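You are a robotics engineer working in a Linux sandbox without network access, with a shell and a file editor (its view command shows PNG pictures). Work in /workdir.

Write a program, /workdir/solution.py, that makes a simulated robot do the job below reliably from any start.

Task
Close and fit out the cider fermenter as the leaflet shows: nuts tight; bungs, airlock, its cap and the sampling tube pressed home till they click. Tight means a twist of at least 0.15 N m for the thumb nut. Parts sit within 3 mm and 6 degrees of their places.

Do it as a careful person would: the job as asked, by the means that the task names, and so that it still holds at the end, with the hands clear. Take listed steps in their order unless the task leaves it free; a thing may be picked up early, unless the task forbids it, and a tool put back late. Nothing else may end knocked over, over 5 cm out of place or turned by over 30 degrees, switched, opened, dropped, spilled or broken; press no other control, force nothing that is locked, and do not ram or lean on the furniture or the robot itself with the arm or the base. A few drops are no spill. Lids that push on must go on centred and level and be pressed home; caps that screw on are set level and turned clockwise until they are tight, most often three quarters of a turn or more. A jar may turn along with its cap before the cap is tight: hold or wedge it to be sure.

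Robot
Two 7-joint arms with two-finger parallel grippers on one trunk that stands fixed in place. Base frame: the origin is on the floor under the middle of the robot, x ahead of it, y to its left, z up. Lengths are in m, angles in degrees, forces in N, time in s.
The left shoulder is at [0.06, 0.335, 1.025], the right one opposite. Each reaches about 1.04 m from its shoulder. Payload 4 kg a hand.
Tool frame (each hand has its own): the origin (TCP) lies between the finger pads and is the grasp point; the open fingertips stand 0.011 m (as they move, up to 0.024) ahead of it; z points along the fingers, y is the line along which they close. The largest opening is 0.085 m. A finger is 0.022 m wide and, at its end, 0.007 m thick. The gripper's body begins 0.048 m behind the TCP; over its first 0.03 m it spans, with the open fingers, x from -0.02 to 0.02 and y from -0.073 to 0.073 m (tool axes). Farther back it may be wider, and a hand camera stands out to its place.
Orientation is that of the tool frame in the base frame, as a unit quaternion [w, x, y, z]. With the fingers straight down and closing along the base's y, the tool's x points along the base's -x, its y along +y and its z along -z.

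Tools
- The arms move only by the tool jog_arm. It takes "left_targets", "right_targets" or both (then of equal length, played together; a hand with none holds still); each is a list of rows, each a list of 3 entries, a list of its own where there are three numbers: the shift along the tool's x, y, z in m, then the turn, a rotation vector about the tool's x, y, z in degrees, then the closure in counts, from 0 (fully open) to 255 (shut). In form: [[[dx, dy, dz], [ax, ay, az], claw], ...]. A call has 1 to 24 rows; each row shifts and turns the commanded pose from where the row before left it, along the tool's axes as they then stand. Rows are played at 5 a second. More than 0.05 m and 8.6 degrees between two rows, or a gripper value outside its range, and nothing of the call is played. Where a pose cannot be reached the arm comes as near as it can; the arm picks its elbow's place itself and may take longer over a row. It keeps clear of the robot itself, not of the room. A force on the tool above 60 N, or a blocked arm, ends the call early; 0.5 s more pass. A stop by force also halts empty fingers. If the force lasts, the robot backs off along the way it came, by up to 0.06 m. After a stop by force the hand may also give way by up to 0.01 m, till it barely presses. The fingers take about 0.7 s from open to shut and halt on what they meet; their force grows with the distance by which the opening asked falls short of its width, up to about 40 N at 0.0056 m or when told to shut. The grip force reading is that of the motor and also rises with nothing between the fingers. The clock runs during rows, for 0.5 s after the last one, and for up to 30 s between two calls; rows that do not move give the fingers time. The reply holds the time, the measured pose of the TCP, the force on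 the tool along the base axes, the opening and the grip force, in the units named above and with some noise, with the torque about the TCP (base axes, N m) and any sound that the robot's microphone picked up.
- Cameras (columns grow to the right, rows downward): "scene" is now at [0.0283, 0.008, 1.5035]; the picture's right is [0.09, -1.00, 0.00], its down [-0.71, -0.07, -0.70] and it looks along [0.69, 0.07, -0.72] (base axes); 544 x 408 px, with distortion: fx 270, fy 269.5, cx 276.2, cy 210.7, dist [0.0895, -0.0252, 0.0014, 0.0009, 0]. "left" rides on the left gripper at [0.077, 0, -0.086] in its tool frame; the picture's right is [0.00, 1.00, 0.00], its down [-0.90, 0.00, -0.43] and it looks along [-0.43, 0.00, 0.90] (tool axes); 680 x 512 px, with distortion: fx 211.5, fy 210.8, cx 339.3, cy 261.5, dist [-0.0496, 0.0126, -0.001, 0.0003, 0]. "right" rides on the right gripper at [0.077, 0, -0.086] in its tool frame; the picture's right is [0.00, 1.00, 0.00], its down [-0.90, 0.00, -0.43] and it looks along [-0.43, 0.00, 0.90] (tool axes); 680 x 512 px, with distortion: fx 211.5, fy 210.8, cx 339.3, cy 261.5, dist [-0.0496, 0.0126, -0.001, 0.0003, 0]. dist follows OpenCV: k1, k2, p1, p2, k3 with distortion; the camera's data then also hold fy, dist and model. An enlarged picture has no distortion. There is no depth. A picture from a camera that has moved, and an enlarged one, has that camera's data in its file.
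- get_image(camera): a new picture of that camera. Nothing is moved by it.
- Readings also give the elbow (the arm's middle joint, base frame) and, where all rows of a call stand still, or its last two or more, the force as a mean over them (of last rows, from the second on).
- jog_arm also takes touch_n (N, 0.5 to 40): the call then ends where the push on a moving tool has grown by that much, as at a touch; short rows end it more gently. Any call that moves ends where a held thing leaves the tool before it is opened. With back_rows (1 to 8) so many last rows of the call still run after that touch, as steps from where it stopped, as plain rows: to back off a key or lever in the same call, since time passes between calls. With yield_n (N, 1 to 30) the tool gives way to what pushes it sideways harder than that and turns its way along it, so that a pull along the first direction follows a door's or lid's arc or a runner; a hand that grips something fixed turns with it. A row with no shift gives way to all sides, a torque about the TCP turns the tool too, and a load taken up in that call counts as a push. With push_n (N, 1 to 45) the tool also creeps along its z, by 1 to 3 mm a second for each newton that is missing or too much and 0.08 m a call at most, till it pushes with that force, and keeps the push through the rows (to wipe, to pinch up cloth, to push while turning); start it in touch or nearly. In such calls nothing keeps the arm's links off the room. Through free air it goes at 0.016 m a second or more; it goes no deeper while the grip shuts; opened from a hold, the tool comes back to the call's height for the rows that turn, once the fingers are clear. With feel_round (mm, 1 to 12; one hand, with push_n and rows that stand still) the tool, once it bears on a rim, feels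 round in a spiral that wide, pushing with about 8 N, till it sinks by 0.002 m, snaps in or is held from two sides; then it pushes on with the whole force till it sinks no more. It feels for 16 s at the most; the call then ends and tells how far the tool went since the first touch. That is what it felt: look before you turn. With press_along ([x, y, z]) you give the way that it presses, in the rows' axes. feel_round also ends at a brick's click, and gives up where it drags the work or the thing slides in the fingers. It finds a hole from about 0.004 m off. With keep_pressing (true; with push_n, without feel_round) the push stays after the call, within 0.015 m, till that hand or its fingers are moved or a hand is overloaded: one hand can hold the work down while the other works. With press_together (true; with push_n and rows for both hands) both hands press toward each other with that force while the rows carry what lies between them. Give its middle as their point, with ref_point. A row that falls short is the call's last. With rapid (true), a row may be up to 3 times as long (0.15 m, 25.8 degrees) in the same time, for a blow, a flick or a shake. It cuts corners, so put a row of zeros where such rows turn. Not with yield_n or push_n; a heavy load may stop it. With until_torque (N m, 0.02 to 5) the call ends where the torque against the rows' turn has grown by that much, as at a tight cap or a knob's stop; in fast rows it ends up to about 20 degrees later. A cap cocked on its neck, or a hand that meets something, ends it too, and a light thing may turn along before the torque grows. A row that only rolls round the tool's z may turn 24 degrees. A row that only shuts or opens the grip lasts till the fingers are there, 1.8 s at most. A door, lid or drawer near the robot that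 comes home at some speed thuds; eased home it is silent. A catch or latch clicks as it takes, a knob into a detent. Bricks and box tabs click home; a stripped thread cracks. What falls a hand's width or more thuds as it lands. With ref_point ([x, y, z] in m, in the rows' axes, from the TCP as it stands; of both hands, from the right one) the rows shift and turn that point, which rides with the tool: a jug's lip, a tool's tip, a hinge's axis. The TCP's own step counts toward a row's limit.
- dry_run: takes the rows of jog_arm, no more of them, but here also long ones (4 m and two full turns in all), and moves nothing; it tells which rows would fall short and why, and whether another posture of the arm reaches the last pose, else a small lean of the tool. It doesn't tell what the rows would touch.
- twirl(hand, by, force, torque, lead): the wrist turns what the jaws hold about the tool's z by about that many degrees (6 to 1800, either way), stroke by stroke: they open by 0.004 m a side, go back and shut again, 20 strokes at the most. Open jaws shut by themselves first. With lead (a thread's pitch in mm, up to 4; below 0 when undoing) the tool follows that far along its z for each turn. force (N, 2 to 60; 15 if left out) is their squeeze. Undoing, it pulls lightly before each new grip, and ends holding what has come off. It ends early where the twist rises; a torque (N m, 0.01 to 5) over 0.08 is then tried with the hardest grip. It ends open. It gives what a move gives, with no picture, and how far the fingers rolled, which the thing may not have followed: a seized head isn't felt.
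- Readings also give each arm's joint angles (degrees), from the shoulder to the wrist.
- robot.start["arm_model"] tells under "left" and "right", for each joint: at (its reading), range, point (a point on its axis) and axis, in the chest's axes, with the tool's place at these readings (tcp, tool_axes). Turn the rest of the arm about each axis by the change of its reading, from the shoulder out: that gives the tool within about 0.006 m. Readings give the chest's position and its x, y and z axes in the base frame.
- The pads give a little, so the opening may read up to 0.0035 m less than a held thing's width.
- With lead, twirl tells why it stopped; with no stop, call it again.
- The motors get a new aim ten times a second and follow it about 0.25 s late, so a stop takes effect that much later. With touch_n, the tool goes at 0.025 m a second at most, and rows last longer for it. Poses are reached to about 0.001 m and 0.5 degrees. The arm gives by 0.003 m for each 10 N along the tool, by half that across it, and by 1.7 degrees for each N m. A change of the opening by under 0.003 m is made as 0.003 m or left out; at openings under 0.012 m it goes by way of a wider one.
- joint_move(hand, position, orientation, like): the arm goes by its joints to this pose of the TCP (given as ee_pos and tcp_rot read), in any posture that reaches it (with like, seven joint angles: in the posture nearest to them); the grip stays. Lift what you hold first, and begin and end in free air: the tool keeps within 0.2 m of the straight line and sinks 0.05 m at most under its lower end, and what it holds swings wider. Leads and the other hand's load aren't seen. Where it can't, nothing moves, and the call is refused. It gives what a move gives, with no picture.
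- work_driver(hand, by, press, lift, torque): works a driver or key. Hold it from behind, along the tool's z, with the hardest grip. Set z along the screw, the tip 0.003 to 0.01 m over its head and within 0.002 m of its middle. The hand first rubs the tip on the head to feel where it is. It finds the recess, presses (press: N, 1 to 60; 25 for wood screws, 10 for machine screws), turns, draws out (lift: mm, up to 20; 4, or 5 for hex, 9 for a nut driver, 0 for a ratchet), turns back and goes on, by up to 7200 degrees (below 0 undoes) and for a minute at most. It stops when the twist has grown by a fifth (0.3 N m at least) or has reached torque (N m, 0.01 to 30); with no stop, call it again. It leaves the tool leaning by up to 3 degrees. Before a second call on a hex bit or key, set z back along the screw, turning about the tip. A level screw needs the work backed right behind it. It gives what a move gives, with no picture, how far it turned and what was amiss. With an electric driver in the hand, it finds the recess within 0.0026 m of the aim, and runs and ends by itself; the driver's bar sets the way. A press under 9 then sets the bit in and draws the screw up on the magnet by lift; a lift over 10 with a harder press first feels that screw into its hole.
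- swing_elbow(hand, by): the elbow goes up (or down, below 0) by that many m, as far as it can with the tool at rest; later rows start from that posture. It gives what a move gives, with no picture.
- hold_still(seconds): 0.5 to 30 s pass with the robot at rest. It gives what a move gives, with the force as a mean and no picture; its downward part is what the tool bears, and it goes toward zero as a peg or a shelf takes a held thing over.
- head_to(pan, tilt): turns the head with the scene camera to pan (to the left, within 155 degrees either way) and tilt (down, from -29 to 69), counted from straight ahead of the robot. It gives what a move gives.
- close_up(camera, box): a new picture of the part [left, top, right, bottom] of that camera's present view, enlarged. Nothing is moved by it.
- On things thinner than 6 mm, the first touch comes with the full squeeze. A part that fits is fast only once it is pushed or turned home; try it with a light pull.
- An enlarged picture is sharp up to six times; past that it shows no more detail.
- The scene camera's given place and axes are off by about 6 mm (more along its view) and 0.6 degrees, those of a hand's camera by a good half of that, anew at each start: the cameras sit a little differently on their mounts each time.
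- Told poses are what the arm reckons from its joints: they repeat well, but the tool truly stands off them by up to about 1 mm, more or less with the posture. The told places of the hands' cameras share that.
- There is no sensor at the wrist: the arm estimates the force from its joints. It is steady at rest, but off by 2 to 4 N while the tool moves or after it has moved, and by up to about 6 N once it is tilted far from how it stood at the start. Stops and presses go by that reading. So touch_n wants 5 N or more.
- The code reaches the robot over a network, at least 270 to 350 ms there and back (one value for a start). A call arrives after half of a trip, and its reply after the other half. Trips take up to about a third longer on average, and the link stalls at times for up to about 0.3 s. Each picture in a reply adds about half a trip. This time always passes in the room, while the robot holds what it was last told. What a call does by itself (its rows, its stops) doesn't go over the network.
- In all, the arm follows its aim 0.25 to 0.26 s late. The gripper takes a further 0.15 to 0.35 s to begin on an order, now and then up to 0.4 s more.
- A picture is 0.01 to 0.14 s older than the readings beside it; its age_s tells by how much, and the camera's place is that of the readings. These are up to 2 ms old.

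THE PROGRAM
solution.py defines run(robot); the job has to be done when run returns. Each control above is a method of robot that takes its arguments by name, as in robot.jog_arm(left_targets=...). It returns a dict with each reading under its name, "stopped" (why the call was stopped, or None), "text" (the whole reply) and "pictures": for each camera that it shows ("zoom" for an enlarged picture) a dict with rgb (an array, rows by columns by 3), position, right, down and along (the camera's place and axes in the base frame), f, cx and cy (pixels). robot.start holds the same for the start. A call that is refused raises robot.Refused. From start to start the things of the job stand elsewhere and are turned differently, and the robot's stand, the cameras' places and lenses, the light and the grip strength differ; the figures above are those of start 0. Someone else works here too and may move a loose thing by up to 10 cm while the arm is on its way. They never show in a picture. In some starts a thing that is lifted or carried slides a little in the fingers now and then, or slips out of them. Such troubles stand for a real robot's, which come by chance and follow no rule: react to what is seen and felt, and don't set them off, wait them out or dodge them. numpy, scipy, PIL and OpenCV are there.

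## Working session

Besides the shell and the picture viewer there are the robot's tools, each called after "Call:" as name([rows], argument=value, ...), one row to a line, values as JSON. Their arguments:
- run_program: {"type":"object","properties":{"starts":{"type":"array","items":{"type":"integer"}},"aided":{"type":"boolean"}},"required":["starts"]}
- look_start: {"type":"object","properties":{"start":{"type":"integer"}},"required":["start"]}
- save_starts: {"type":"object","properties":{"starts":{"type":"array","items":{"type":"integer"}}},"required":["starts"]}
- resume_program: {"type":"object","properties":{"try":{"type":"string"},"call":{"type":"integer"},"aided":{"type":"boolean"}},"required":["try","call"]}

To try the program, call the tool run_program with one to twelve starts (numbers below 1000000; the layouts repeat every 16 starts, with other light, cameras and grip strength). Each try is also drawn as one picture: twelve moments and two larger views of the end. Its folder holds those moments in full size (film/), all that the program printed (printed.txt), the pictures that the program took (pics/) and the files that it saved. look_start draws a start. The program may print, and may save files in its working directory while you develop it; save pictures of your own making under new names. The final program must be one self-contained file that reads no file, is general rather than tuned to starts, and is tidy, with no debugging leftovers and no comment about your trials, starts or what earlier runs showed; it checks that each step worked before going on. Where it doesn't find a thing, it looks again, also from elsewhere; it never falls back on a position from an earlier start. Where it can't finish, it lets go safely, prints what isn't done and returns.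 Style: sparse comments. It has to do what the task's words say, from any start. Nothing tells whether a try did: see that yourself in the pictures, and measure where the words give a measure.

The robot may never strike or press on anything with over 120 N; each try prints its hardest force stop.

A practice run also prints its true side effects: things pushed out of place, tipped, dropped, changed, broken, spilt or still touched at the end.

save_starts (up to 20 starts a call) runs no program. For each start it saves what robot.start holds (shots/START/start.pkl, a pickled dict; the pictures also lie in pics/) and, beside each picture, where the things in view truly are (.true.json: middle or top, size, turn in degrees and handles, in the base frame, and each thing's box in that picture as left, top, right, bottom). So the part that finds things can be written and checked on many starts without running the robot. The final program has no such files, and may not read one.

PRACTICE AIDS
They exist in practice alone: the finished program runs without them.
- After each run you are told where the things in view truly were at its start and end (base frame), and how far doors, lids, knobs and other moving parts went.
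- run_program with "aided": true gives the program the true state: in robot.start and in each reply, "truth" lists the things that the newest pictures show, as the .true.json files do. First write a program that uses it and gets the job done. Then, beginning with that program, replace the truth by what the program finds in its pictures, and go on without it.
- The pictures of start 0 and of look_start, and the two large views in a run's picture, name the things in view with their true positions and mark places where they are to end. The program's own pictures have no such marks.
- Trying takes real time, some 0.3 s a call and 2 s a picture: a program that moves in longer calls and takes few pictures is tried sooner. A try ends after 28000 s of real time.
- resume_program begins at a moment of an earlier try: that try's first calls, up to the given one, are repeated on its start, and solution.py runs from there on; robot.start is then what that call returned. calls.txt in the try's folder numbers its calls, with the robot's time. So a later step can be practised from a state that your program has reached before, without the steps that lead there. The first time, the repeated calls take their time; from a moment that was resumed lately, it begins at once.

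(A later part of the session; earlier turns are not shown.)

```bash
cd /workdir && cat src/d_fit.py src/e_find.py
```

```text
# ---------------------------------------------------------------- fitting shapes to pictures

# Ranges of log(red / green), log(green / blue) and log brightness, all against white.
COLOURS = {
    "red": (0.7, 9, -0.4, 0.42, -3, 1), "orange": (0.5, 1.4, 0.3, 1.3, -2.2, 1), "yellow": (0, 0.55, 0.62, 9, -2, 1),
    "green": (-9, -0.18, 0.05, 2, -2.8, 1), "blue": (-9, 0, -9, -0.3, -3, 1), "black": (-0.3, 0.3, -0.35, 0.25, -9, -1.0),
    "brass": (0.1, 0.9, 0.3, 9, -3, 1), "pale": (-0.3, 0.07, -0.2, 0.09, -1.3, 1),
    "white": (-0.08, 0.07, -0.1, 0.09, -0.8, 1), "board": (0.01, 0.15, 0.1, 0.3, -1.2, 0.5), "wood": (0.1, 0.45, 0.17, 0.7, -1.6, 0.5),
    "cloth": (0.35, 9, -0.3, 0.2, -2.2, 1),
}
MAP_CORNER, MAP_SIZE = np.array([0.42, -0.75]), np.array([0.75, 1.5])


def sample(image, uv):
    uv = uv.astype(np.float32)
    flat = uv.reshape(len(uv), -1, 2)
    out = cv2.remap(image, flat[..., 0], flat[..., 1], cv2.INTER_LINEAR, borderMode=cv2.BORDER_REPLICATE)
    return out.reshape(uv.shape[:-1] + image.shape[2:])


class View:
    """An enlarged picture and the pose of its camera."""

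    def __init__(self, camera, picture, mount, hands=(), white=None):
        self.camera, self.rgb, self.white = camera, picture["rgb"], white
        self.hands = self.screens = list(hands)
        axes = np.column_stack([picture[k] for k in ("right", "down", "along")])
        self.T = pose(Rotation.from_matrix(axes).as_matrix(), picture["position"]) @ mount
        self.f, self.centre = picture["f"], np.array([picture["cx"], picture["cy"]])
        self.size = np.array(self.rgb.shape[1::-1])
        self.tone = cv2.GaussianBlur(np.log(self.rgb.astype(np.float32) + 20), (0, 0), 0.7)
        self.grains, self.masks = {}, {}

    @property
    def eye(self):
        return self.T[:3, 3]

    def project(self, P):
        x, y, z = self.T[:3, :3].T @ np.reshape(P, (-1, 3)).T - (self.eye @ self.T[:3, :3])[:, None]
        z = self.f / np.maximum(z, 1e-3)
        return np.stack([x * z + self.centre[0], y * z + self.centre[1]], -1).reshape(np.shape(P)[:-1] + (2,))

    def ray(self, uv):
        xy = (uv - self.centre) / self.f
        return unit(np.concatenate([xy, np.ones_like(xy[..., :1])], -1) @ self.T[:3, :3].T)

    def on_level(self, uv, z):
        d = self.ray(uv)
        return self.eye + d * (z - self.eye[2]) / np.minimum(d[..., 2:], -1e-3)

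    def pixel(self, P):
        """The size of a pixel at that place."""
        return max((P - self.eye) @ self.T[:3, 2], 0.02) / self.f

    def hues(self):
        red, green, blue = np.moveaxis(np.log(cv2.GaussianBlur(self.rgb, (0, 0), 1.0).astype(np.float32) + 6), -1, 0)
        return np.stack([red - green, green - blue, np.maximum(np.maximum(red, green), blue)], -1)

    def like(self, colour, uv=None):
        """How well the picture, or some points of it, match a colour: from 0 to 1."""
        if colour not in self.masks:
            hues, (low, high) = self.hues(), (np.reshape(COLOURS[colour], (3, 2)).T + self.white).astype(np.float32)
            a, b, c = np.moveaxis(np.minimum(hues - low, high - hues), -1, 0)
            self.masks[colour] = (255 * np.clip(0.5 + np.minimum(np.minimum(a, b), c) / 0.04, 0, 1)).astype(np.uint8)
        return (self.masks[colour] if uv is None else sample(self.masks[colour], uv)) / np.float32(255)

    def covered(self, screens):
        """The pixels that these things take up."""
        mask = np.zeros(self.rgb.shape[:2], np.uint8)
        for shape, T in screens:
            for corners in apply(T, shape.corners) if isinstance(shape, Gripper) else shape.lumps(T):
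                if ((corners - self.eye) @ self.T[:3, 2]).max() > 0.01:
                    cv2.fillConvexPoly(mask, cv2.convexHull(np.clip(self.project(corners), -9e3, 9e3).astype(np.int32)), 1)
        return mask > 0

    def patches(self, mask, level, area):
        """The convex hulls of the parts of a mask that are larger than that area, in square metres."""
        hulls = np.zeros(mask.shape, np.uint8)
        for contour in cv2.findContours(mask.astype(np.uint8), cv2.RETR_EXTERNAL, cv2.CHAIN_APPROX_SIMPLE)[0]:
            if cv2.contourArea(contour) > 200 and cv2.contourArea(self.on_level(contour[:, 0], level)[:, :2].astype(np.float32)) > area:
                cv2.fillConvexPoly(hulls, cv2.convexHull(contour), 1)
        return hulls > 0

    def grain(self, blur, uv):
        """How strongly edges run which way at these points, as vectors of the doubled angle."""
        blur = 1.4 ** round(np.log(max(blur, 1.0)) / np.log(1.4))
        if blur not in self.grains:
            tone = cv2.GaussianBlur(self.tone, (0, 0), min(blur / 2, 1.5))
            gx, gy = (cv2.Sobel(tone, cv2.CV_32F, *d, scale=1 / 8) for d in ((1, 0), (0, 1)))
            xx, xy, yy = ((a * b).sum(-1) for a, b in ((gx, gx), (gx, gy), (gy, gy)))
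            field = np.dstack([xx - yy, 2 * xy]) / (xx + yy + 0.02 ** 2)[..., None]
            self.grains[blur] = (cv2.GaussianBlur(field, (0, 0), blur) * 30000).astype(np.int16)
        return sample(self.grains[blur], uv) * np.float32(max(blur / 2, 1.0) / 30000)

    def framed(self, uv):
        u, v = uv[..., 0], uv[..., 1]
        return (u > 2) & (v > 2) & (u < self.size[0] - 3) & (v < self.size[1] - 3)

    def laid_flat(self, image, z, cell):
        """An image of bytes as a map, from 0 to 1, of the table top at that level; rows run along x."""
        K = np.array([[self.f, 0, self.centre[0]], [0, self.f, self.centre[1]], [0, 0, 1]])
        H = K @ self.T[:3, :3].T @ np.column_stack([[0, cell, 0], [cell, 0, 0], [*MAP_CORNER, z] - self.eye])
        return cv2.warpPerspective(image, H, tuple((MAP_SIZE / cell).astype(int)[::-1]), flags=cv2.WARP_INVERSE_MAP) / np.float32(255)

    def shows(self, P):
        seen = self.framed(self.project(P))
        for shape, T in self.screens:
            back = inv(T)
            seen[seen] = ~shape.hides(apply(back, P[seen]), apply(back, self.eye))
        return seen


def outline(view, shape, T, count=150):
    """Edge points that the view should show, where they fall in it, and the normals there."""
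    spacing = max(shape.radius * 6 / count, 2.5 * view.pixel(apply(T, shape.middle)))
    points, tangents = shape.edges(apply(inv(T), view.eye), spacing)
    P, D = apply(T, points), tangents @ T[:3, :3].T
    seen = view.shows(P)
    P, D = P[seen], D[seen]
    uv = view.project(P)
    step = view.project(P + D * spacing) - uv
    length = norm(step) * view.pixel(apply(T, shape.middle))
    return P, uv, unit(step) @ [[0, 1], [-1, 0]], length


def nearest_edges(view, uv, normals, reach):
    """Offset along each normal to the likeliest edge, and how clear that edge is."""
    steps = np.arange(-int(reach) - 3, int(reach) + 4.0)
    across = normals @ [[0, 1], [-1, 0]]
    line = uv[:, None] + steps[:, None] * normals[:, None]
    a, b, c = [sample(view.tone, line + s * across[:, None]) for s in (-1.5, 0, 1.5)]
    tone = (a + b + c) / 3
    slope = norm(tone[:, 2:] - tone[:, :-2]) / 2
    skew = norm(c - a)[:, 1:-1] / 3
    mid = slope[:, 1:-1]
    clear = np.maximum(mid - 1.5 * skew[:, 1:-1], 0)
    clear = clear ** 2 / (clear ** 2 + 0.025 ** 2)
    peak = (mid >= slope[:, :-2]) & (mid > slope[:, 2:])
    merit = peak * clear * mid ** 0.3 * np.exp(-0.5 * (steps[2:-2] / (0.6 * reach)) ** 2)
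    k, rows = merit.argmax(1), np.arange(len(uv))
    before, at, after = slope[rows, k], slope[rows, k + 1], slope[rows, k + 2]
    fine = np.clip(0.5 * (after - before) / np.maximum(2 * at - before - after, 1e-6), -0.5, 0.5)
    return steps[2:-2][k] + fine, clear[rows, k] * peak[rows, k]


def doubled(normals):
    return np.stack([normals[..., 0] ** 2 - normals[..., 1] ** 2, 2 * normals[..., 0] * normals[..., 1]], -1)


def best_shift(view, shape, T, reach, depth=0.0):
    """The shift, up to the reach across the view and the depth along it, that lays the shape best on the edges."""
    _, uv, normals, length = outline(view, shape, T)
    if len(uv) < 5:
        return np.zeros(3)
    middle = apply(T, shape.middle)
    pixel, centre, away = view.pixel(middle), view.project(middle), middle - view.eye
    steps = np.linspace(-1, 1, 25) * reach / pixel
    grid = np.stack(np.meshgrid(steps, steps), -1).reshape(-1, 2)
    blur, found = 0.7 * (steps[1] - steps[0]), []
    for farther in np.linspace(-1, 1, 7) * depth / norm(away) if depth else [0.0]:
        match = np.sum(view.grain(blur, centre + (uv - centre) / (1 + farther) + grid[:, None]) * doubled(normals), -1) @ length
        match *= 1 - 0.1 * (norm(grid) / steps[-1]) ** 2
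        found.append((match.max(), farther * away + view.T[:3, :2] @ grid[match.argmax()] * pixel))
    return max(found, key=lambda f: f[0])[1]


def twist(T, change, about):
    return shifted(turned(T, Rotation.from_rotvec(change[3:]).as_matrix(), about), change[:3])


def doubt(shift, tilt, turn=None, axes=np.eye(3)):
    """Weights that tie a pose to its first guess; shifts in m and angles in degrees, along the axes."""
    angles = np.radians(np.ones(3) * (tilt if turn is None else [tilt, tilt, turn]))
    W = np.zeros((6, 6))
    W[:3, :3] = axes @ np.diag(1 / (np.ones(3) * shift) ** 2) @ axes.T
    W[3:, 3:] = axes @ np.diag(1 / angles ** 2) @ axes.T
    return W


class Fit:
    """Moves a shape till its edges lie on those of the pictures.

    Each view may shift a little; with mounts, the cameras' seats are corrected too."""

    SLACK = {"left": 0.0005, "right": 0.0005, "scene": 0.002}

    def __init__(self, shape, T, views, ties, reaches=(3, 2, 1.2, 0.7, 0.5, 0.5), slack=1.0, mounts=None,
                 search=0.0, count=150):
        self.shape, self.views, self.T = shape, views, T
        cameras = sorted({v.camera for v in views}) if mounts else []
        size = 6 + 3 * len(views) + 6 * len(cameras)
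        shifts = [slice(6 + 3 * k, 9 + 3 * k) for k in range(len(views))]
        seats = {c: slice(size - 6 * k - 6, size - 6 * k) for k, c in enumerate(cameras)}
        prior, x = np.zeros((size, size)), np.zeros(size)
        prior[:6, :6] = ties
        for view, k in zip(views, shifts):
            prior[k, k] = np.eye(3) / (slack * self.SLACK[view.camera]) ** 2
        for camera, k in seats.items():
            prior[k, k] = doubt(0.006, 0.6) if camera == "scene" else doubt(0.003, 0.35)
        told = [v.T for v in views]
        if search:
            for view, k in zip(views, shifts):
                for reach in (search, search / 3):
                    x[k] -= best_shift(view, shape, shifted(T, -x[k]), reach, reach)
                view.T = shifted(view.T, x[k])
        for reach in reaches:
            H, g = prior.copy(), -prior @ x
            for view, k in zip(views, shifts):
                P, J, off, weight = self.measure(view, reach / 1000, count)
                rows = np.zeros((len(P), size))
                rows[:, :6] = np.hstack([J, np.cross(P - apply(self.T, shape.middle), J)])
                rows[:, k] = -J
                if mounts:
                    R = view.T[:3, :3]
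                    rows[:, seats[view.camera]] = -np.hstack([J @ R, np.cross(P - view.eye, J) @ R])
                H += rows.T @ (rows * weight[:, None])
                g += rows.T @ (off * weight)
            step = np.linalg.solve(H, g)
            x += step
            self.T = twist(self.T, step[:6], apply(self.T, shape.middle))
            for view, first, k in zip(views, told, shifts):
                seat = twist(np.eye(4), x[seats[view.camera]], np.zeros(3)) if mounts else np.eye(4)
                view.T = shifted(first @ seat, x[k])
        self.spread = np.linalg.inv(H)[:6, :6]
        self.judge(count)
        self.poses = [v.T for v in views]
        for view, first in zip(views, told):
            view.T = first
        for camera, k in seats.items():
            mounts[camera] = mounts[camera] @ twist(np.eye(4), x[k], np.zeros(3))

    def measure(self, view, reach, count):
        P, uv, normals, length = outline(view, self.shape, self.T, count)
        if len(P) < 5:
            return np.zeros((0, 3)), np.zeros((0, 3)), np.zeros(0), np.zeros(0)
        pixel = view.pixel(apply(self.T, self.shape.middle))
        reach = max(reach / pixel, 2.0)
        off, clear = nearest_edges(view, uv, normals, reach)
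        depth = (P - view.eye) @ view.T[:3, 2]
        J = np.column_stack([normals, -np.sum(normals * (uv - view.centre), 1) / view.f])
        J = J @ view.T[:3, :3].T * (view.f / depth)[:, None]
        noise = max(1.2, 0.0003 / pixel, 0.25 * reach)
        weight = clear * length / length.max() / (1 + (off / (0.4 * reach)) ** 2) / noise ** 2
        return P, J, off, weight

    def judge(self, count):
        """Notes the share of the edges that were found in each view."""
        self.shares, self.lengths, self.marks = [], [], []
        for view in self.views:
            P, uv, normals, length = outline(view, self.shape, self.T, count)
            found = np.zeros(len(P))
            if len(P):
                close = max(0.0003 / view.pixel(apply(self.T, self.shape.middle)), 0.9)
                off, clear = nearest_edges(view, uv, normals, 2 * close)
                found = clear * np.exp(-0.5 * (off / close) ** 2)
            self.lengths.append(length.sum())
            self.marks.append((P, found, length))
            self.shares.append(found @ length / max(length.sum(), 1e-9))
        self.share = np.dot(self.shares, self.lengths) / max(sum(self.lengths), 1e-9)
        self.least = min(share for share, length in zip(self.shares, self.lengths) if length >= 0.15 * max(self.lengths))

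    def share_from(self, pivot):
        """The share of the edges found, where those far from the pivot count more."""
        P, found, length = map(np.concatenate, zip(*self.marks))
        weights = length * (norm(P - pivot) + 0.01) ** 2
        return found @ weights / max(weights.sum(), 1e-12)

    def keep(self):
        """Leaves the views where they agree with the shape."""
        for view, T in zip(self.views, self.poses):
            view.T = T
        return self


# ---------------------------------------------------------------- finding shapes in pictures

def agreement(view, shape, poses, blur, screened=False):
    """How well edges and colours of the picture bear out each of some like poses, and how much of the shape shows."""
    first = poses[0]
    points, tangents, patches, colours = shape.sketch(apply(inv(first), view.eye))
    P, pixel = apply(first, points), view.pixel(apply(first, shape.middle))
    step = view.project(P + 0.001 * tangents @ first[:3, :3].T) - view.project(P)
    weights, shades = norm(step) / norm(step).sum(), np.full(len(patches), 1 / max(len(patches), 1))
    if screened:
        weights, shades = weights * view.shows(P), shades * view.shows(apply(first, patches))
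    uv = view.project(apply(poses, points))
    edges = (np.sum(view.grain(blur / pixel, uv) * doubled(unit(step)), -1) * view.framed(uv)) @ -weights
    uv, colour = view.project(apply(poses, patches)), np.zeros(len(poses))
    for name in set(colours):
        k = colours == name
        colour += (view.like(name, uv[:, k]) * view.framed(uv[:, k])) @ shades[k]
    return edges, colour, shades.sum()


def colour_factor(share):
    return np.minimum(share + 0.45, 1) * np.minimum(share / 0.25, 1)


def mouth_sign(views, shape, T):
    """Above zero if the ends of a cup are dark and light as its pose demands."""
    vote = 0.0
    for view in views:
        facing = unit(view.eye - apply(T, shape.middle)) @ T[:3, 2]
        end = apply(T, 0.003 * heading(np.arange(0, 360, 60.0)) + UP * shape.height * (facing > 0))
        wall = apply(T, shape.sketch(apply(inv(T), view.eye))[2])
        if view.shows(end).all() and len(wall):
            inside, around = (sample(view.hues()[..., 2], view.project(P)[None]) for P in (end, wall))
            vote += facing * np.clip(np.median(inside) - np.percentile(around, 80) + 0.45, -0.3, 0.3)
    return vote


def attitudes(shape):
    """Ways in which a shape may stand or lie."""
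    if not shape.round:
        return rot(UP, np.arange(0, 360, 6.0))
    step = 15 if shape.height > 0.05 else 30
    rings = [(8, 60)] if shape.hollow else [(25, 45), (55, 30), (85, step), (110, 30)]
    axes = [UP, *([] if shape.hollow else [-UP]), *[-sight(np.arange(0, 360.0, s), np.full(360 // s, t)) for t, s in rings]]
    return np.array([align(UP, axis) for axis in np.vstack(axes)])


def sight(towards, slant):
    """The direction that looks down, slanted towards an azimuth."""
    slant = np.radians(slant)[..., None]
    return heading(np.asarray(towards, float)) * np.sin(slant) - UP * np.cos(slant)


def spots(views, shape, supports, count):
    """Places where a patch of the shape's colour and size shows in all views that look there."""
    main = shape.main
    cell = max(0.003, main.radius / 10)
    r = np.hypot(*np.mgrid[-20:21, -20:21]) * cell / main.radius
    inner, outer = (np.abs(r - 0.9) < 0.1, np.abs(r - 0.5) < 0.2) if shape.hollow else (r < 0.6, np.abs(r - 1.5) < 0.35)
    kernel = (inner / inner.sum() - 0.8 * outer / outer.sum()).astype(np.float32)
    images = []
    for view in views:
        free = ~view.covered([(s, T) for s, T in view.screens if s.solid])
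        if shape.round:
            paper = view.patches(ndimage.binary_opening(free & (view.like("white") > 0.5), iterations=2), supports[0][0], 0.005)
            free &= ~ndimage.binary_dilation(paper, iterations=5)
        images.append((255 * np.dstack([view.like(main.colour) * free, free])).astype(np.uint8))
    rests = -((shape.skin(0.004) - main.middle) @ attitudes(shape)[:, 2].T).min(0)
    found = []
    for level, there in supports:
        for z in level + np.unique(np.round(rests / 0.008)) * 0.008:
            votes = sum(view.laid_flat(image, z, cell) for view, image in zip(views, images))
            merit = cv2.filter2D(votes[..., 0] / (votes[..., 1] + 1.5), -1, kernel)
            peaks = np.argwhere((merit == cv2.dilate(merit, np.ones((7, 7)))) & (merit > 0.06))
            places = np.column_stack([MAP_CORNER + peaks * cell, np.full(len(peaks), z)])
            found += [(merit[i, j], p) for (i, j), p, ok in zip(peaks, places, there(places)) if ok]
    kept = []
    for _, place in sorted(found, key=lambda f: -f[0]):
        if len(kept) < count and all(norm((place - p)[:2]) > 0.9 * main.radius for p in kept):
            kept.append(place)
    return kept


def guesses(views, shape, spot, supports):
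    """Likely poses of a shape near a spot, with their merits. Supports are levels and tests of where they lie."""
    main, found = shape.main, []
    steps = np.linspace(-1, 1, 9 if shape.round else 13) * main.radius * (0.6 if main.radius < 0.03 else 0.3)
    grid = np.stack(np.meshgrid(steps, steps, [0.0]), -1).reshape(-1, 3) + spot * (1, 1, 0)
    for R in attitudes(shape):
        rest = -((shape.skin(0.004) - main.middle) @ R[2]).min()
        places = [grid + UP * (level + rest) for level, there in supports if there(grid).any() and abs(level + rest - spot[2]) < 0.05]
        if places:
            poses = pose(R, np.vstack(places) - R @ main.middle)
            edges, colour, _ = np.mean([np.broadcast_arrays(*agreement(v, shape, poses, 0.8 * (steps[1] - steps[0]))) for v in views], 0)
            merit = (edges + 0.2) * (colour_factor(colour) + 0.3 * colour)
            found.append((merit.max(), poses[merit.argmax()]))
    return found


def distinct(shape, found, count):
    """The best guesses that differ in their attitudes."""
    kept, k = [], 2 if shape.round else 0
    for merit, T in sorted(found, key=lambda f: -f[0]):
        if merit > 0.08 and len(kept) < count and all(angle(K[:3, k], T[:3, k]) > 40 for K in kept):
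            kept.append(T)
    return kept


def home_in(shape, T, views, reach=0.006, turn=True):
    """Random steps, smaller and smaller, towards the pose that suits all views best."""
    dice = np.random.default_rng(1)
    for size in reach * np.array([1, 0.6, 0.35, 0.2]):
        pivot, steps = apply(T, shape.main.middle), dice.normal(size=(150, 3))
        steps[0] = 0
        for turning in {False, turn}:
            if turning:
                free = steps - np.outer(steps @ T[:3, 2], T[:3, 2]) if shape.round else steps * UP
                turns = Rotation.from_rotvec(free * min(size / shape.main.radius * 0.8, 0.3)).as_matrix()
                poses = turned(T, turns, apply(T, shape.main.middle))
            else:
                poses = shifted(np.tile(T, (len(steps), 1, 1)), steps * size * (1, 1, 1 if shape.round else 0.4))
            scores = [agreement(view, shape, poses, max(size / 2, 0.001), True) for view in views]
            T = poses[np.argmax(sum(edges + 0.7 * colour for edges, colour, _ in scores))]
    return T
```

```bash
cd /workdir && cat src/f_rig.py src/g_paths.py src/h_grips.py
```

```text
# ---------------------------------------------------------------- the robot

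def fingertip(gap):
    """How far the fingertips stand ahead of the TCP."""
    return 0.024 - 0.057 + np.sqrt(0.057 ** 2 - (gap / 2 - 0.006) ** 2)


class Gripper:
    """Boxes round the fingers, the palm, the camera and the wrist, in the tool frame."""

    solid = True

    def __init__(self, gap, camera=True, tip=None):
        g, tip = gap / 2, fingertip(gap) if tip is None else tip
        finger = [[-0.011, g, tip - 0.038, 0.011, g + 0.007, tip],
                  [-0.0135, g + 0.002, tip - 0.052, 0.0135, g + 0.018, tip - 0.034],
                  [-0.0195, g - 0.004, tip - 0.078, 0.0195, g + 0.027, tip - 0.048]]
        boxes = np.array(finger + [[a, -e, c, d, -b, f] for a, b, c, d, e, f in finger])
        body = [[-0.02, -0.063 - g / 4, -0.105, 0.02, 0.063 + g / 4, -0.05],
                [-0.036, -0.043, -0.15, 0.036, 0.043, -0.08],
                [-0.058, -0.025, -0.125, -0.02, 0.025, -0.076],
                [-0.045, -0.045, -0.35, 0.045, 0.045, -0.14]]
        lens = [[0.02, -0.025, -0.13, 0.102, 0.025, -0.076], [0.02, -0.048, -0.175, 0.085, 0.048, -0.128]]
        boxes = np.vstack([boxes, body] + lens * camera)
        self.centres, self.halves = (boxes[:, :3] + boxes[:, 3:]) / 2, (boxes[:, 3:] - boxes[:, :3]) / 2
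        signs = np.array([[x, y, z] for x in (-1, 1) for y in (-1, 1) for z in (-1, 1)])
        self.corners = self.centres[:, None] + self.halves[:, None] * signs

    def tightness(self, points, strictness=1.0):
        """Zero if the points are well clear of the hand, more as they come close, and infinite if they are in its way."""
        points = points[(np.abs(points[:, 1]) < 0.1) & (points[:, 2] < 0.04) & (np.abs(points[:, 0] - 0.02) < 0.1)]
        out = np.maximum(np.abs(points[:, None] - self.centres) - self.halves, 0)
        least = np.array([1.5, 2, 2.5] * 2 + [4, 6, 6, 8, 6, 8])[:len(self.centres)] / 1000 * strictness
        share = (np.sqrt(np.einsum("ijk,ijk->ij", out, out).min(0, initial=1.0)) / least).min()
        return np.inf if share < 1 else 1.5 * max(1 - (share - 1) / 3, 0) ** 2

    def skin(self):
        points = []
        for centre, half in zip(self.centres, self.halves):
            counts = (half * 2 / (0.003 if half[1] < 0.016 else 0.008)).astype(int) + 2
            grid = np.stack(np.meshgrid(*[np.linspace(-1, 1, n) for n in counts]), -1).reshape(-1, 3)
            points.append(centre + half * grid[np.abs(grid).max(1) == 1])
        return np.vstack(points)

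    def hides(self, points, eye):
        rays = (eye - points)[:, None] + 1e-12
        a = (self.centres - self.halves - 0.0005 - points[:, None]) / rays
        b = (self.centres + self.halves + 0.0005 - points[:, None]) / rays
        enter, leave = np.minimum(a, b).max(-1), np.maximum(a, b).min(-1)
        return ((enter < leave) & (leave > 0) & (enter < 1)).any(1)


def hand_balls(gap):
    """Balls (x, y, z, radius) that cover the hand, in the tool frame."""
    g, tip = gap / 2, fingertip(gap)
    half = [[0, g + 0.004, tip - 0.01, 0.015], [0, g + 0.008, tip - 0.032, 0.018], [0, g + 0.012, tip - 0.06, 0.026],
            [0, 0.045, -0.08, 0.033], [0.06, 0.025, -0.15, 0.036]]
    middle = [[0, 0, z, 0.05] for z in (-0.1, -0.135, -0.175, -0.22, -0.265, -0.31)]
    middle += [[0.078, 0, -0.1, 0.034], [-0.04, 0, -0.1, 0.034]]
    return np.array([[x, side * y, z, r] for x, y, z, r in half for side in (1, -1)] + middle)


class Rig:
    """The robot's controls, in poses of the base frame."""

    def __init__(self, robot):
        self.robot, self.state, self.clicked = robot, robot.start, False
        self.arms = {hand: Arm(hand, robot.start) for hand in HANDS}
        self.claw = {hand: 0 for hand in HANDS}
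        self.aims = {hand: self.tool(hand) for hand in HANDS}
        self.lenses = robot.start["pictures"]
        self.mounts = {camera: np.eye(4) for camera in self.lenses}
        self.whites = {camera: None for camera in self.lenses}

    def call(self, name, **arguments):
        try:
            reply = getattr(self.robot, name)(**arguments)
        except self.robot.Refused as refusal:
            raise Refusal(f"{name} was refused: {refusal}") from None
        if "time" in reply:
            self.state = reply
        self.clicked |= bool(re.search("heard:.*(snap|click)", reply["text"]))
        return reply

    def tool(self, hand):
        w, x, y, z = self.state[hand + "_tcp_rot"]
        return pose(Rotation.from_quat([x, y, z, w]).as_matrix(), self.state[hand + "_ee_pos"])

    def joints(self, hand):
        return np.array(self.state[hand + "_joint angles"], float)

    def gap(self, hand):
        return float(self.state[hand + "_finger_gap"])

    def force(self, hand):
        return np.array(self.state[hand + "_wrist_force"], float)

    def rows(self, hand, path, step):
        A, rows = self.aims[hand], []
        for B in path:
            D = inv(A) @ B
            if norm(D[:3, 3]) > 0.2:
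                raise Trouble(f"the {hand} hand is far from where it should be")
            count = int(max(norm(D[:3, 3]) / step, np.degrees(norm(rotvec(D[:3, :3]))) / 8)) + 1
            stops = [between(A, B, k / count) for k in range(count + 1)]
            for D in (inv(P) @ Q for P, Q in zip(stops, stops[1:])):
                rows.append([D[:3, 3].tolist(), np.degrees(rotvec(D[:3, :3])).tolist(), self.claw[hand]])
            A = B
        return rows

    def play(self, hand, rows, **options):
        """Plays rows, and keeps track of the commanded pose from which the next ones will count."""
        for k in range(0, len(rows), 24):
            reply = self.call("jog_arm", **{hand + "_targets": rows[k:k + 24]}, **options)
            for shift, turn, _ in rows[k:k + 24]:
                self.aims[hand] = self.aims[hand] @ pose(Rotation.from_rotvec(turn, degrees=True).as_matrix(), shift)
            if reply["stopped"] or {"push_n", "yield_n"} & set(options):
                self.aims[hand] = self.tool(hand)
            if reply["stopped"]:
                break
        return reply

    def still(self, hand, count):
        return [[[0, 0, 0], [0, 0, 0], self.claw[hand]]] * count

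    def slide(self, hand, *path, step=0.04, **options):
        return self.play(hand, self.rows(hand, path, step), **options)

    def settle(self, hand, T, step=0.02):
        """Goes to a pose in free air, and makes up for what the arm fell short."""
        for _ in range(3):
            reply = self.slide(hand, T, step=step)
            off = inv(self.tool(hand)) @ T
            there = norm(off[:3, 3]) < 0.0012 and norm(rotvec(off[:3, :3])) < 0.01
            self.aims[hand] = between(self.aims[hand], self.tool(hand), 0.25 if there else 0.8)
            if reply["stopped"] or there:
                break
        if reply["stopped"] or norm(off[:3, 3]) > 0.003:
            raise Trouble(f"the {hand} hand did not get to its place ({reply['stopped']})")

    def open_to(self, hand, gap):
        self.claw[hand] = int(np.clip(round(255 * (1 - gap / MAX_GAP)), 0, 255))
        return self.play(hand, self.still(hand, 2))

    def swing(self, hand, T, joints):
        x, y, z, w = Rotation.from_matrix(T[:3, :3]).as_quat()
        reply = self.call("joint_move", hand=hand, position=T[:3, 3].tolist(), orientation=[w, x, y, z], like=joints.tolist())
        self.aims[hand] = self.tool(hand) if reply["stopped"] else T.copy()
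        return reply

    def camera_pose(self, camera):
        if camera in HANDS:
            return self.tool(camera) @ pose(CAMERA_AXES, CAMERA_AT)
        lens = self.lenses[camera]
        return pose(np.column_stack([lens[k] for k in ("right", "down", "along")]), lens["position"])

    def picture(self, camera, points, border=0.01):
        """An enlarged view round the points."""
        lens, X = self.lenses[camera], apply(inv(self.camera_pose(camera)), np.atleast_2d(points))
        xy = X[:, :2] / np.maximum(X[:, 2:], 0.01)
        r2 = np.minimum(np.sum(xy ** 2, 1, keepdims=True), 3.5)
        uv = [lens["cx"], lens["cy"]] + lens["f"] * xy * (1 + lens["dist"][0] * r2 + lens["dist"][1] * r2 ** 2)
        size, middle = np.array(lens["rgb"].shape[1::-1]), (uv.min(0) + uv.max(0)) / 2
        if X[:, 2].min() < 0.02 or np.any((middle < 0) | (middle > size)):
            raise Trouble(f"the {camera} camera does not see the place")
        share = np.clip(((np.ptp(uv, axis=0) + 2 * lens["f"] * border / X[:, 2].mean()) / size).max(), 1 / 6, 0.95)
        corner = np.clip(middle - share * size / 2, 0, size * (1 - share))
        box = [int(v) for v in (*corner, *(corner + share * size))]
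        picture = self.call("close_up", camera=camera, box=box)["pictures"]["zoom"]
        hands = [(Gripper(self.gap(hand), hand != camera), self.tool(hand)) for hand in HANDS]
        return View(camera, picture, self.mounts[camera], hands, self.whites[camera])

    def pictures(self, cameras, points, border=0.01):
        """Views from those of the cameras that see the points."""
        views = []
        for camera in cameras:
            with suppress(Trouble):
                views.append(self.picture(camera, points, border))
        return views


# ---------------------------------------------------------------- getting about

class Thing:
    def __init__(self, name, shape, T):
        self.name, self.shape, self.T = name, shape, T

    @property
    def points(self):
        return apply(self.T, self.shape.skin(0.004))

    @property
    def middle(self):
        return apply(self.T, self.shape.middle)


class Mover(Rig):
    """Moves the arms so that they keep off the table and what stands on it."""

    MARGIN = 0.025

    def __init__(self, robot):
        super().__init__(robot)
        self.things, self.clutter, self.table = {}, np.zeros((0, 3)), None
        self.held = {hand: None for hand in HANDS}
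        self.claims = {hand: [] for hand in HANDS}
        self.dice, self.strictness, self.tried = np.random.default_rng(0), 1.0, []

    def obstacles(self, *without, fine=False):
        clouds = [apply(t.T, t.shape.skin(0.002 if fine and t.shape.round else 0.004)) for name, t in self.things.items() if name not in without]
        return np.vstack(clouds + [self.clutter, np.zeros((1, 3))])

    def balls(self, hand, joints, gap=None, fingers=True):
        """Centres and radii of balls that cover the arm and its load, in each posture."""
        T, elbow, wrist = self.arms[hand].forward(joints)
        balls = hand_balls(self.gap(hand) if gap is None else gap)[0 if fingers else 8:]
        if self.held[hand] and fingers:
            load = self.held[hand].points
            load = load[np.unique(np.round(load / 0.012), axis=0, return_index=True)[1]]
            balls = np.vstack([balls, np.column_stack([load, np.full(len(load), 0.004)])])
        shoulder = self.arms[hand].shoulder
        links = [wrist + s * (elbow - wrist) for s in np.linspace(0.15, 1, 6)] + [elbow + s * (shoulder - elbow) for s in (0.2, 0.4)]
        centres = np.concatenate([apply(T, balls[:, :3]), np.stack(links, 1)], 1)
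        return centres, np.concatenate([balls[:, 3], np.full(len(links), 0.055)])

    def busy(self, hand):
        return bool(self.held[hand] or self.claims[hand])

    def room_for(self, hand, aside=False, without=(), alone=False):
        """A function that tells how much room the arm has in each of some postures.

        The other arm counts as parked if this one is to be alone, or if it is idle and may be set aside."""
        tree = cKDTree(self.obstacles(*without), balanced_tree=False, compact_nodes=False)
        other = OTHER[hand]
        postures = [self.parking(other)[1]] if alone or (aside and not self.busy(other)) else [self.joints(other), *self.claims[other]]
        others, sizes = self.balls(other, np.array(postures))
        others, sizes = others.reshape(-1, 3), np.tile(sizes, len(postures))

        def room(joints, gap=None, fingers=True):
            centres, radii = self.balls(hand, joints, gap, fingers)
            free = np.minimum(tree.query(centres, distance_upper_bound=0.1)[0], 0.1)
            free = np.minimum(free, centres[..., 2] - self.table)
            apart = cdist(centres.reshape(-1, 3), others) - sizes
            free = np.minimum(free, apart.min(1).reshape(free.shape) - 0.015)
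            trunk = np.maximum(centres[..., 0] - 0.15, np.abs(centres[..., 1]) - 0.2)
            return (np.minimum(free, trunk) - radii).min(1)
        return room

    def way(self, hand, goal, detour):
        """A short clear way through a net of random postures, or None."""
        arm, room = self.arms[hand], self.room_for(hand)
        ends = np.array([self.joints(hand), goal])
        places, spare = arm.forward(ends)[0][:, :3, 3], room(ends)
        edge = min(*places[:, 0], 0.6) - 0.02 if self.held[hand] else -1

        def clear(postures):
            tcp = arm.forward(postures)[0][:, :3, 3]
            need = np.minimum((spare + 0.25 * cdist(tcp, places)).min(1) - 0.003, self.MARGIN)
            return (room(postures) > need) & (tcp[:, 0] > edge)

        def passable(a, b):
            postures = np.linspace(a, b, int(np.abs(b - a).max() / 2.5) + 2)
            return clear(postures[2::6]).all() and clear(postures).all() if len(postures) > 2 else True

        if not detour and passable(*ends):
            return [goal]
        for spread in (12, 25, 35):
            shares = np.clip(self.dice.uniform(-0.4, 1.4, (260, 1)), 0, 1)
            nodes = ends[0] + shares * (goal - ends[0])
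            nodes += (self.parking(hand)[1] - nodes) * self.dice.uniform(0, 1, (260, 1)) ** 4 * (spread > 12)
            nodes += spread * self.dice.uniform(0.2, 1, (260, 1)) * self.dice.normal([0, -0.6, 0, 0, 0, 0, 0], 1, (260, 7))
            nodes = np.clip(nodes, arm.limits[:, 0] + 6, arm.limits[:, 1] - 6)
            nodes = np.vstack([ends, nodes[clear(nodes)][:130]])
            lengths, known = cdist(nodes, nodes, "chebyshev") + 0.2 * cdist(nodes, nodes, "cityblock") + 15, set()
            lengths[0, 1] = 0
            for _ in range(400):
                before, chain = dijkstra(lengths, indices=0, return_predecessors=True)[1], [1]
                while chain[-1] > 0:
                    chain.append(before[chain[-1]])
                if chain[-1] < 0:
                    break
                for b, a in zip(chain, chain[1:]):
                    if (a, b) not in known and not passable(nodes[a], nodes[b]):
                        lengths[a, b] = lengths[b, a] = 0
                        break
                    known.add((a, b))
                else:
                    return list(nodes[chain[-2::-1]])

    def legs(self, hand, a, b):
        """Splits a straight way in joint space into legs that stay near their chords."""
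        tcp = self.arms[hand].forward(np.linspace(a, b, 15))[0][:, :3, 3]
        if norm(tcp - np.linspace(tcp[0], tcp[-1], 15)).max() < 0.14 and tcp[:, 2].min() > min(tcp[0, 2], tcp[-1, 2]) - 0.03:
            return [b]
        return self.legs(hand, a, (a + b) / 2) + self.legs(hand, (a + b) / 2, b)

    def travel(self, hand, T, goal=None, alone=False):
        """Moves through joint space; the other arm makes way if it has to."""
        arm = self.arms[hand]
        if goal is None:
            goal, cost = (x[0] for x in arm.solve(T, self.joints(hand)))
            if not np.isfinite(cost):
                raise NoWay(f"the {hand} hand cannot reach its goal")
        if not alone and not self.busy(OTHER[hand]):
            way = np.linspace(self.joints(hand), goal, 12)[2:]
            if np.any(self.room_for(hand)(way) < np.minimum(self.room_for(hand, True)(way) - 0.001, self.MARGIN)):
                self.park(OTHER[hand])
        for attempt in range(4):
            start = self.joints(hand)
            way = self.way(hand, goal, attempt > 0)
            if way is None:
                break
            stops = [q for a, b in zip([start] + way, way) for q in self.legs(hand, a, b)]
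            try:
                for q in stops:
                    reply = self.swing(hand, T if q is stops[-1] else arm.forward(q)[0], q)
                    if reply["stopped"]:
                        raise Trouble(f"the {hand} arm was stopped on its way: {reply['stopped']}")
                return
            except Refusal:
                continue
        raise NoWay(f"no clear way for the {hand} arm")

    def look(self, hand, target, sights, distances, spread=0.0, faults=None):
        """Brings the hand's camera to look at the target along one of the sights; faults weigh against each."""
        sights = np.atleast_2d(sights)
        faults = np.zeros(len(sights)) if faults is None else faults
        half = np.degrees(np.arctan(spread / min(distances)))
        poses, costs = [], []
        for line, fault in zip(sights, faults):
            base = rot(line, np.arange(0, 360, 30.0)) @ tool_axes(azimuth(line), angle(line, -UP))
            for aim in np.unique(np.clip([0, 20, 40], half - 18, max(40 - half, half - 18))):
                R = base @ rot([0, 1, 0], aim)
                poses += [pose(R, target - d * line - R @ CAMERA_AT) for d in distances]
                costs += [np.full(len(R), fault + 4 * (d - distances[0])) for d in distances]
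        poses = np.vstack(poses)
        joints, cost = self.arms[hand].solve(poses, self.joints(hand))
        cost += np.concatenate(costs)
        cost += 3 * np.maximum(-poses[:, 1, 3] * SIDE[hand], 0) + 1.5 * np.maximum(poses[:, 2, 2], 0)
        ranks, room, found = np.argsort(cost)[:np.isfinite(cost).sum()], self.room_for(hand, True), {}
        while len(ranks) and cost[ranks[0]] < min(found.values(), default=np.inf):
            some, ranks = ranks[:300], ranks[300:]
            spare = room(joints[some], MAX_GAP)
            some, spare = some[spare > self.MARGIN], spare[spare > self.MARGIN]
            if len(some):
                blocked = self.room_for(hand)(joints[some], MAX_GAP) < self.MARGIN
                found.update(zip(some, cost[some] + 1.5 * blocked + 1.5 * np.maximum(1 - spare / 0.06, 0)))
        for _ in range(3):
            if found:
                best = min(found, key=found.get)
                try:
                    return self.travel(hand, poses[best], joints[best])
                except NoWay:
                    found = {k: cost for k, cost in found.items() if np.abs(joints[k] - joints[best]).max() > 35}
        raise NoWay(f"the {hand} hand finds no place to look from")

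    def parking(self, hand):
        T = pose(tool_axes(-15.0 * SIDE[hand], 35.0), [0.5, 0.52 * SIDE[hand], self.table + 0.36])
        return T, self.arms[hand].solve(T)[0][0]

    def park(self, hand):
        T, joints = self.parking(hand)
        if np.abs(self.joints(hand) - joints).max() > 8:
            self.travel(hand, T, joints, alone=True)


# ---------------------------------------------------------------- choosing grips

SPINS = pose(rot(UP, np.arange(0, 360, 15.0)))
PLAY = 0.005


def backed(T, by):
    return shifted(T, -by * T[..., :3, 2])


class Grips:
    """Ways to take a part between the pads: tool poses in the part's frame, their widths and their faults."""

    def __init__(self, G, width, cost, kind):
        self.G, self.width, self.cost, self.kind = G, width, cost, kind
        self.tips = np.array([[[x, y * (w / 2 + 0.004), fingertip(w) - z] for x in (-0.011, 0.011) for y in (-1, 1) for z in (0, 0.036)]
                              for w in width]).reshape(-1, 8, 3)

    def only(self, chosen):
        return Grips(self.G[chosen], self.width[chosen], self.cost[chosen], self.kind[chosen])

    def lowest(self):
        return (self.tips @ self.G[:, 2, :3, None])[..., 0].min(1) + self.G[:, 2, 3]

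    @classmethod
    def on_bands(cls, shape, bands):
        tilts = [0, 5, 10, 15, 20, 27, 35, 45, 60, 75, 90, 105, 120, 135, 150, 165] if shape.round else [0, 8, 14, 20, 28]
        tilts += [-t for t in tilts[1:]] + [180] * shape.round
        asides, depths = (0, -3, 3, -6, 6, -10, 10, -14, 14), (-5, -3, -1, 0.5, 2, 3.5, 5, 7, 9, 12, 15)
        offsets, found = np.array([[x, 0, -d] for x in asides for d in depths]) / 1000, []
        for band in np.array([[*b, 0, 0][:5] for b in bands]) / 1000:
            length, width, centre = band[1] - band[0], band[2], np.array([*band[3:], band[:2].mean()])
            for tilt in tilts:
                R = tool_axes(0.0, float(tilt))
                x, _, z = np.moveaxis(offsets[:, None] + np.linspace(-0.5, 0.5, 40)[:, None] * length * R[2], -1, 0)
                inside = np.minimum(0.011 - np.abs(x), np.minimum(-z, 0.034 + z))
                contact = length * np.clip(0.5 + inside / 0.001, 0, 1).mean(1)
                cost = 2.5 * np.maximum(1 - contact / 0.014, 0) ** 2 + np.maximum(1 - inside.max(1) / 0.007, 0) ** 2 + np.abs(offsets[:, 0]) * 10
                G = pose(R, -(offsets + UP * fingertip(width)) @ R.T)
                order = [k for k in np.argsort(cost) if contact[k] > 0.004 and inside[k].max() > 0.003 and (shape.round or not offsets[k, 0])]
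                for spun in pose(p=centre) @ SPINS[:1 if shape.round else None]:
                    levers = 0 if shape.round else 25 * abs((shape.middle * (1, 0.5, 1) - centre) @ spun[:3, 0])
                    kind = len(found) and found[-1][3] + 1
                    found += [(spun @ G[k], width, cost[k] + levers, kind) for k in order]
        return cls(*map(np.array, zip(*found)))


class Site:
    """How well a hand can hold a part at one pose, for each grip and each spin about the part's axis."""

    def __init__(self, mover, hand, grips, thing, lift, floor, without):
        self.arm, self.grips, self.thing, self.strictness = mover.arms[hand], grips, thing, mover.strictness
        self.tools = thing.T @ SPINS[:None if thing.shape.round else 1] @ grips.G[:, None]
        self.cloud = mover.obstacles(*without, fine=True)
        self.cloud = self.cloud[norm(self.cloud - thing.middle) < 0.3]
        tips = grips.tips[:, None] @ np.swapaxes(self.tools[..., :3, :3], -1, -2) + self.tools[..., None, :3, 3]
        low = (tips[..., 2] - floor(tips)).min(-1)
        slack = np.minimum(self.arm.slack(self.tools), self.arm.slack(shifted(self.tools, lift)))
        self.cost = 0.8 * np.maximum(1 - low / 0.004, 0) ** 2 + np.maximum(1 - slack / 0.03, 0) ** 2
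        self.cost[(low < 0.0012) | (slack < 0.004)] = np.inf
        for failed in mover.tried:
            apart = np.sqrt(np.sum((self.tools - failed)[..., :3, :3] ** 2, (-1, -2)))
            self.cost += 2 * np.maximum(1 - apart / 0.7, 0) * (norm((self.tools - failed)[..., :3, 3]) < 0.02)
        self.joints = np.zeros((grips.kind.max(initial=0) + 1, self.cost.shape[1], 7))
        faults = np.full(self.joints.shape[:2], np.inf)
        rows, spins = np.nonzero(np.isfinite(self.cost))
        first = np.unique(grips.kind[rows] * len(SPINS) + spins, return_index=True)[1]
        if len(first):
            rows, spins = rows[first], spins[first]
            joints, cost = self.arm.solve(self.tools[rows, spins])
            lifted, more = self.arm.solve(shifted(self.tools[rows, spins], lift), joints[:, None])
            room = mover.room_for(hand, without=without, alone=True)(joints, fingers=False)
            cost = (cost + more) / 2 + np.maximum(1 - room / 0.02, 0) ** 2 * 0.5
            cost[(room < -0.004) | (np.abs(lifted - joints).max(1) > 50)] = np.inf
            self.joints[grips.kind[rows], spins], faults[grips.kind[rows], spins] = joints, cost
        self.cost += faults[grips.kind]

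    def best(self, k, strictness=1.0):
        """Cost, tool pose and joint angles of the best spin at which the hand is clear of everything."""
        width, found = self.grips.width[k], (np.inf, None, None)
        hand = Gripper(width + 2 * PLAY, tip=fingertip(width))
        for s in np.argsort(self.cost[k])[:8]:
            if self.cost[k, s] < found[0]:
                cost = self.cost[k, s] + hand.tightness(apply(inv(self.tools[k, s]), self.cloud), strictness * self.strictness)
                if cost < found[0]:
                    found = (cost, self.tools[k, s], self.joints[self.grips.kind[k], s])
        return found


def ranked(grips, sites, tries=70, patience=3):
    """Grips that suit all these sites, the best first, each with what the sites make of it."""
    hope, found = grips.cost + sum(site.cost.min(1) for site in sites), []
    for _ in range(tries if len(hope) else 0):
        k = hope.argmin()
        if hope[k] == np.inf or (len(found) > patience and hope[k] > min(f[0] for f in found) + 0.3):
            break
        hope[k] = np.inf
        hope[grips.kind == grips.kind[k]] += 0.12 if patience < tries else 0.4
        outcomes = []
        if Gripper(grips.width[k] + 0.002).tightness(apply(inv(grips.G[k]), sites[0].thing.shape.skin(0.004)), 0.3) == np.inf:
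            continue
        for site in sites:
            outcomes.append(site.best(k))
            if outcomes[-1][0] == np.inf:
                break
        else:
            found.append((grips.cost[k] + sum(o[0] for o in outcomes), k, outcomes))
    return sorted(found, key=lambda f: f[0])
```

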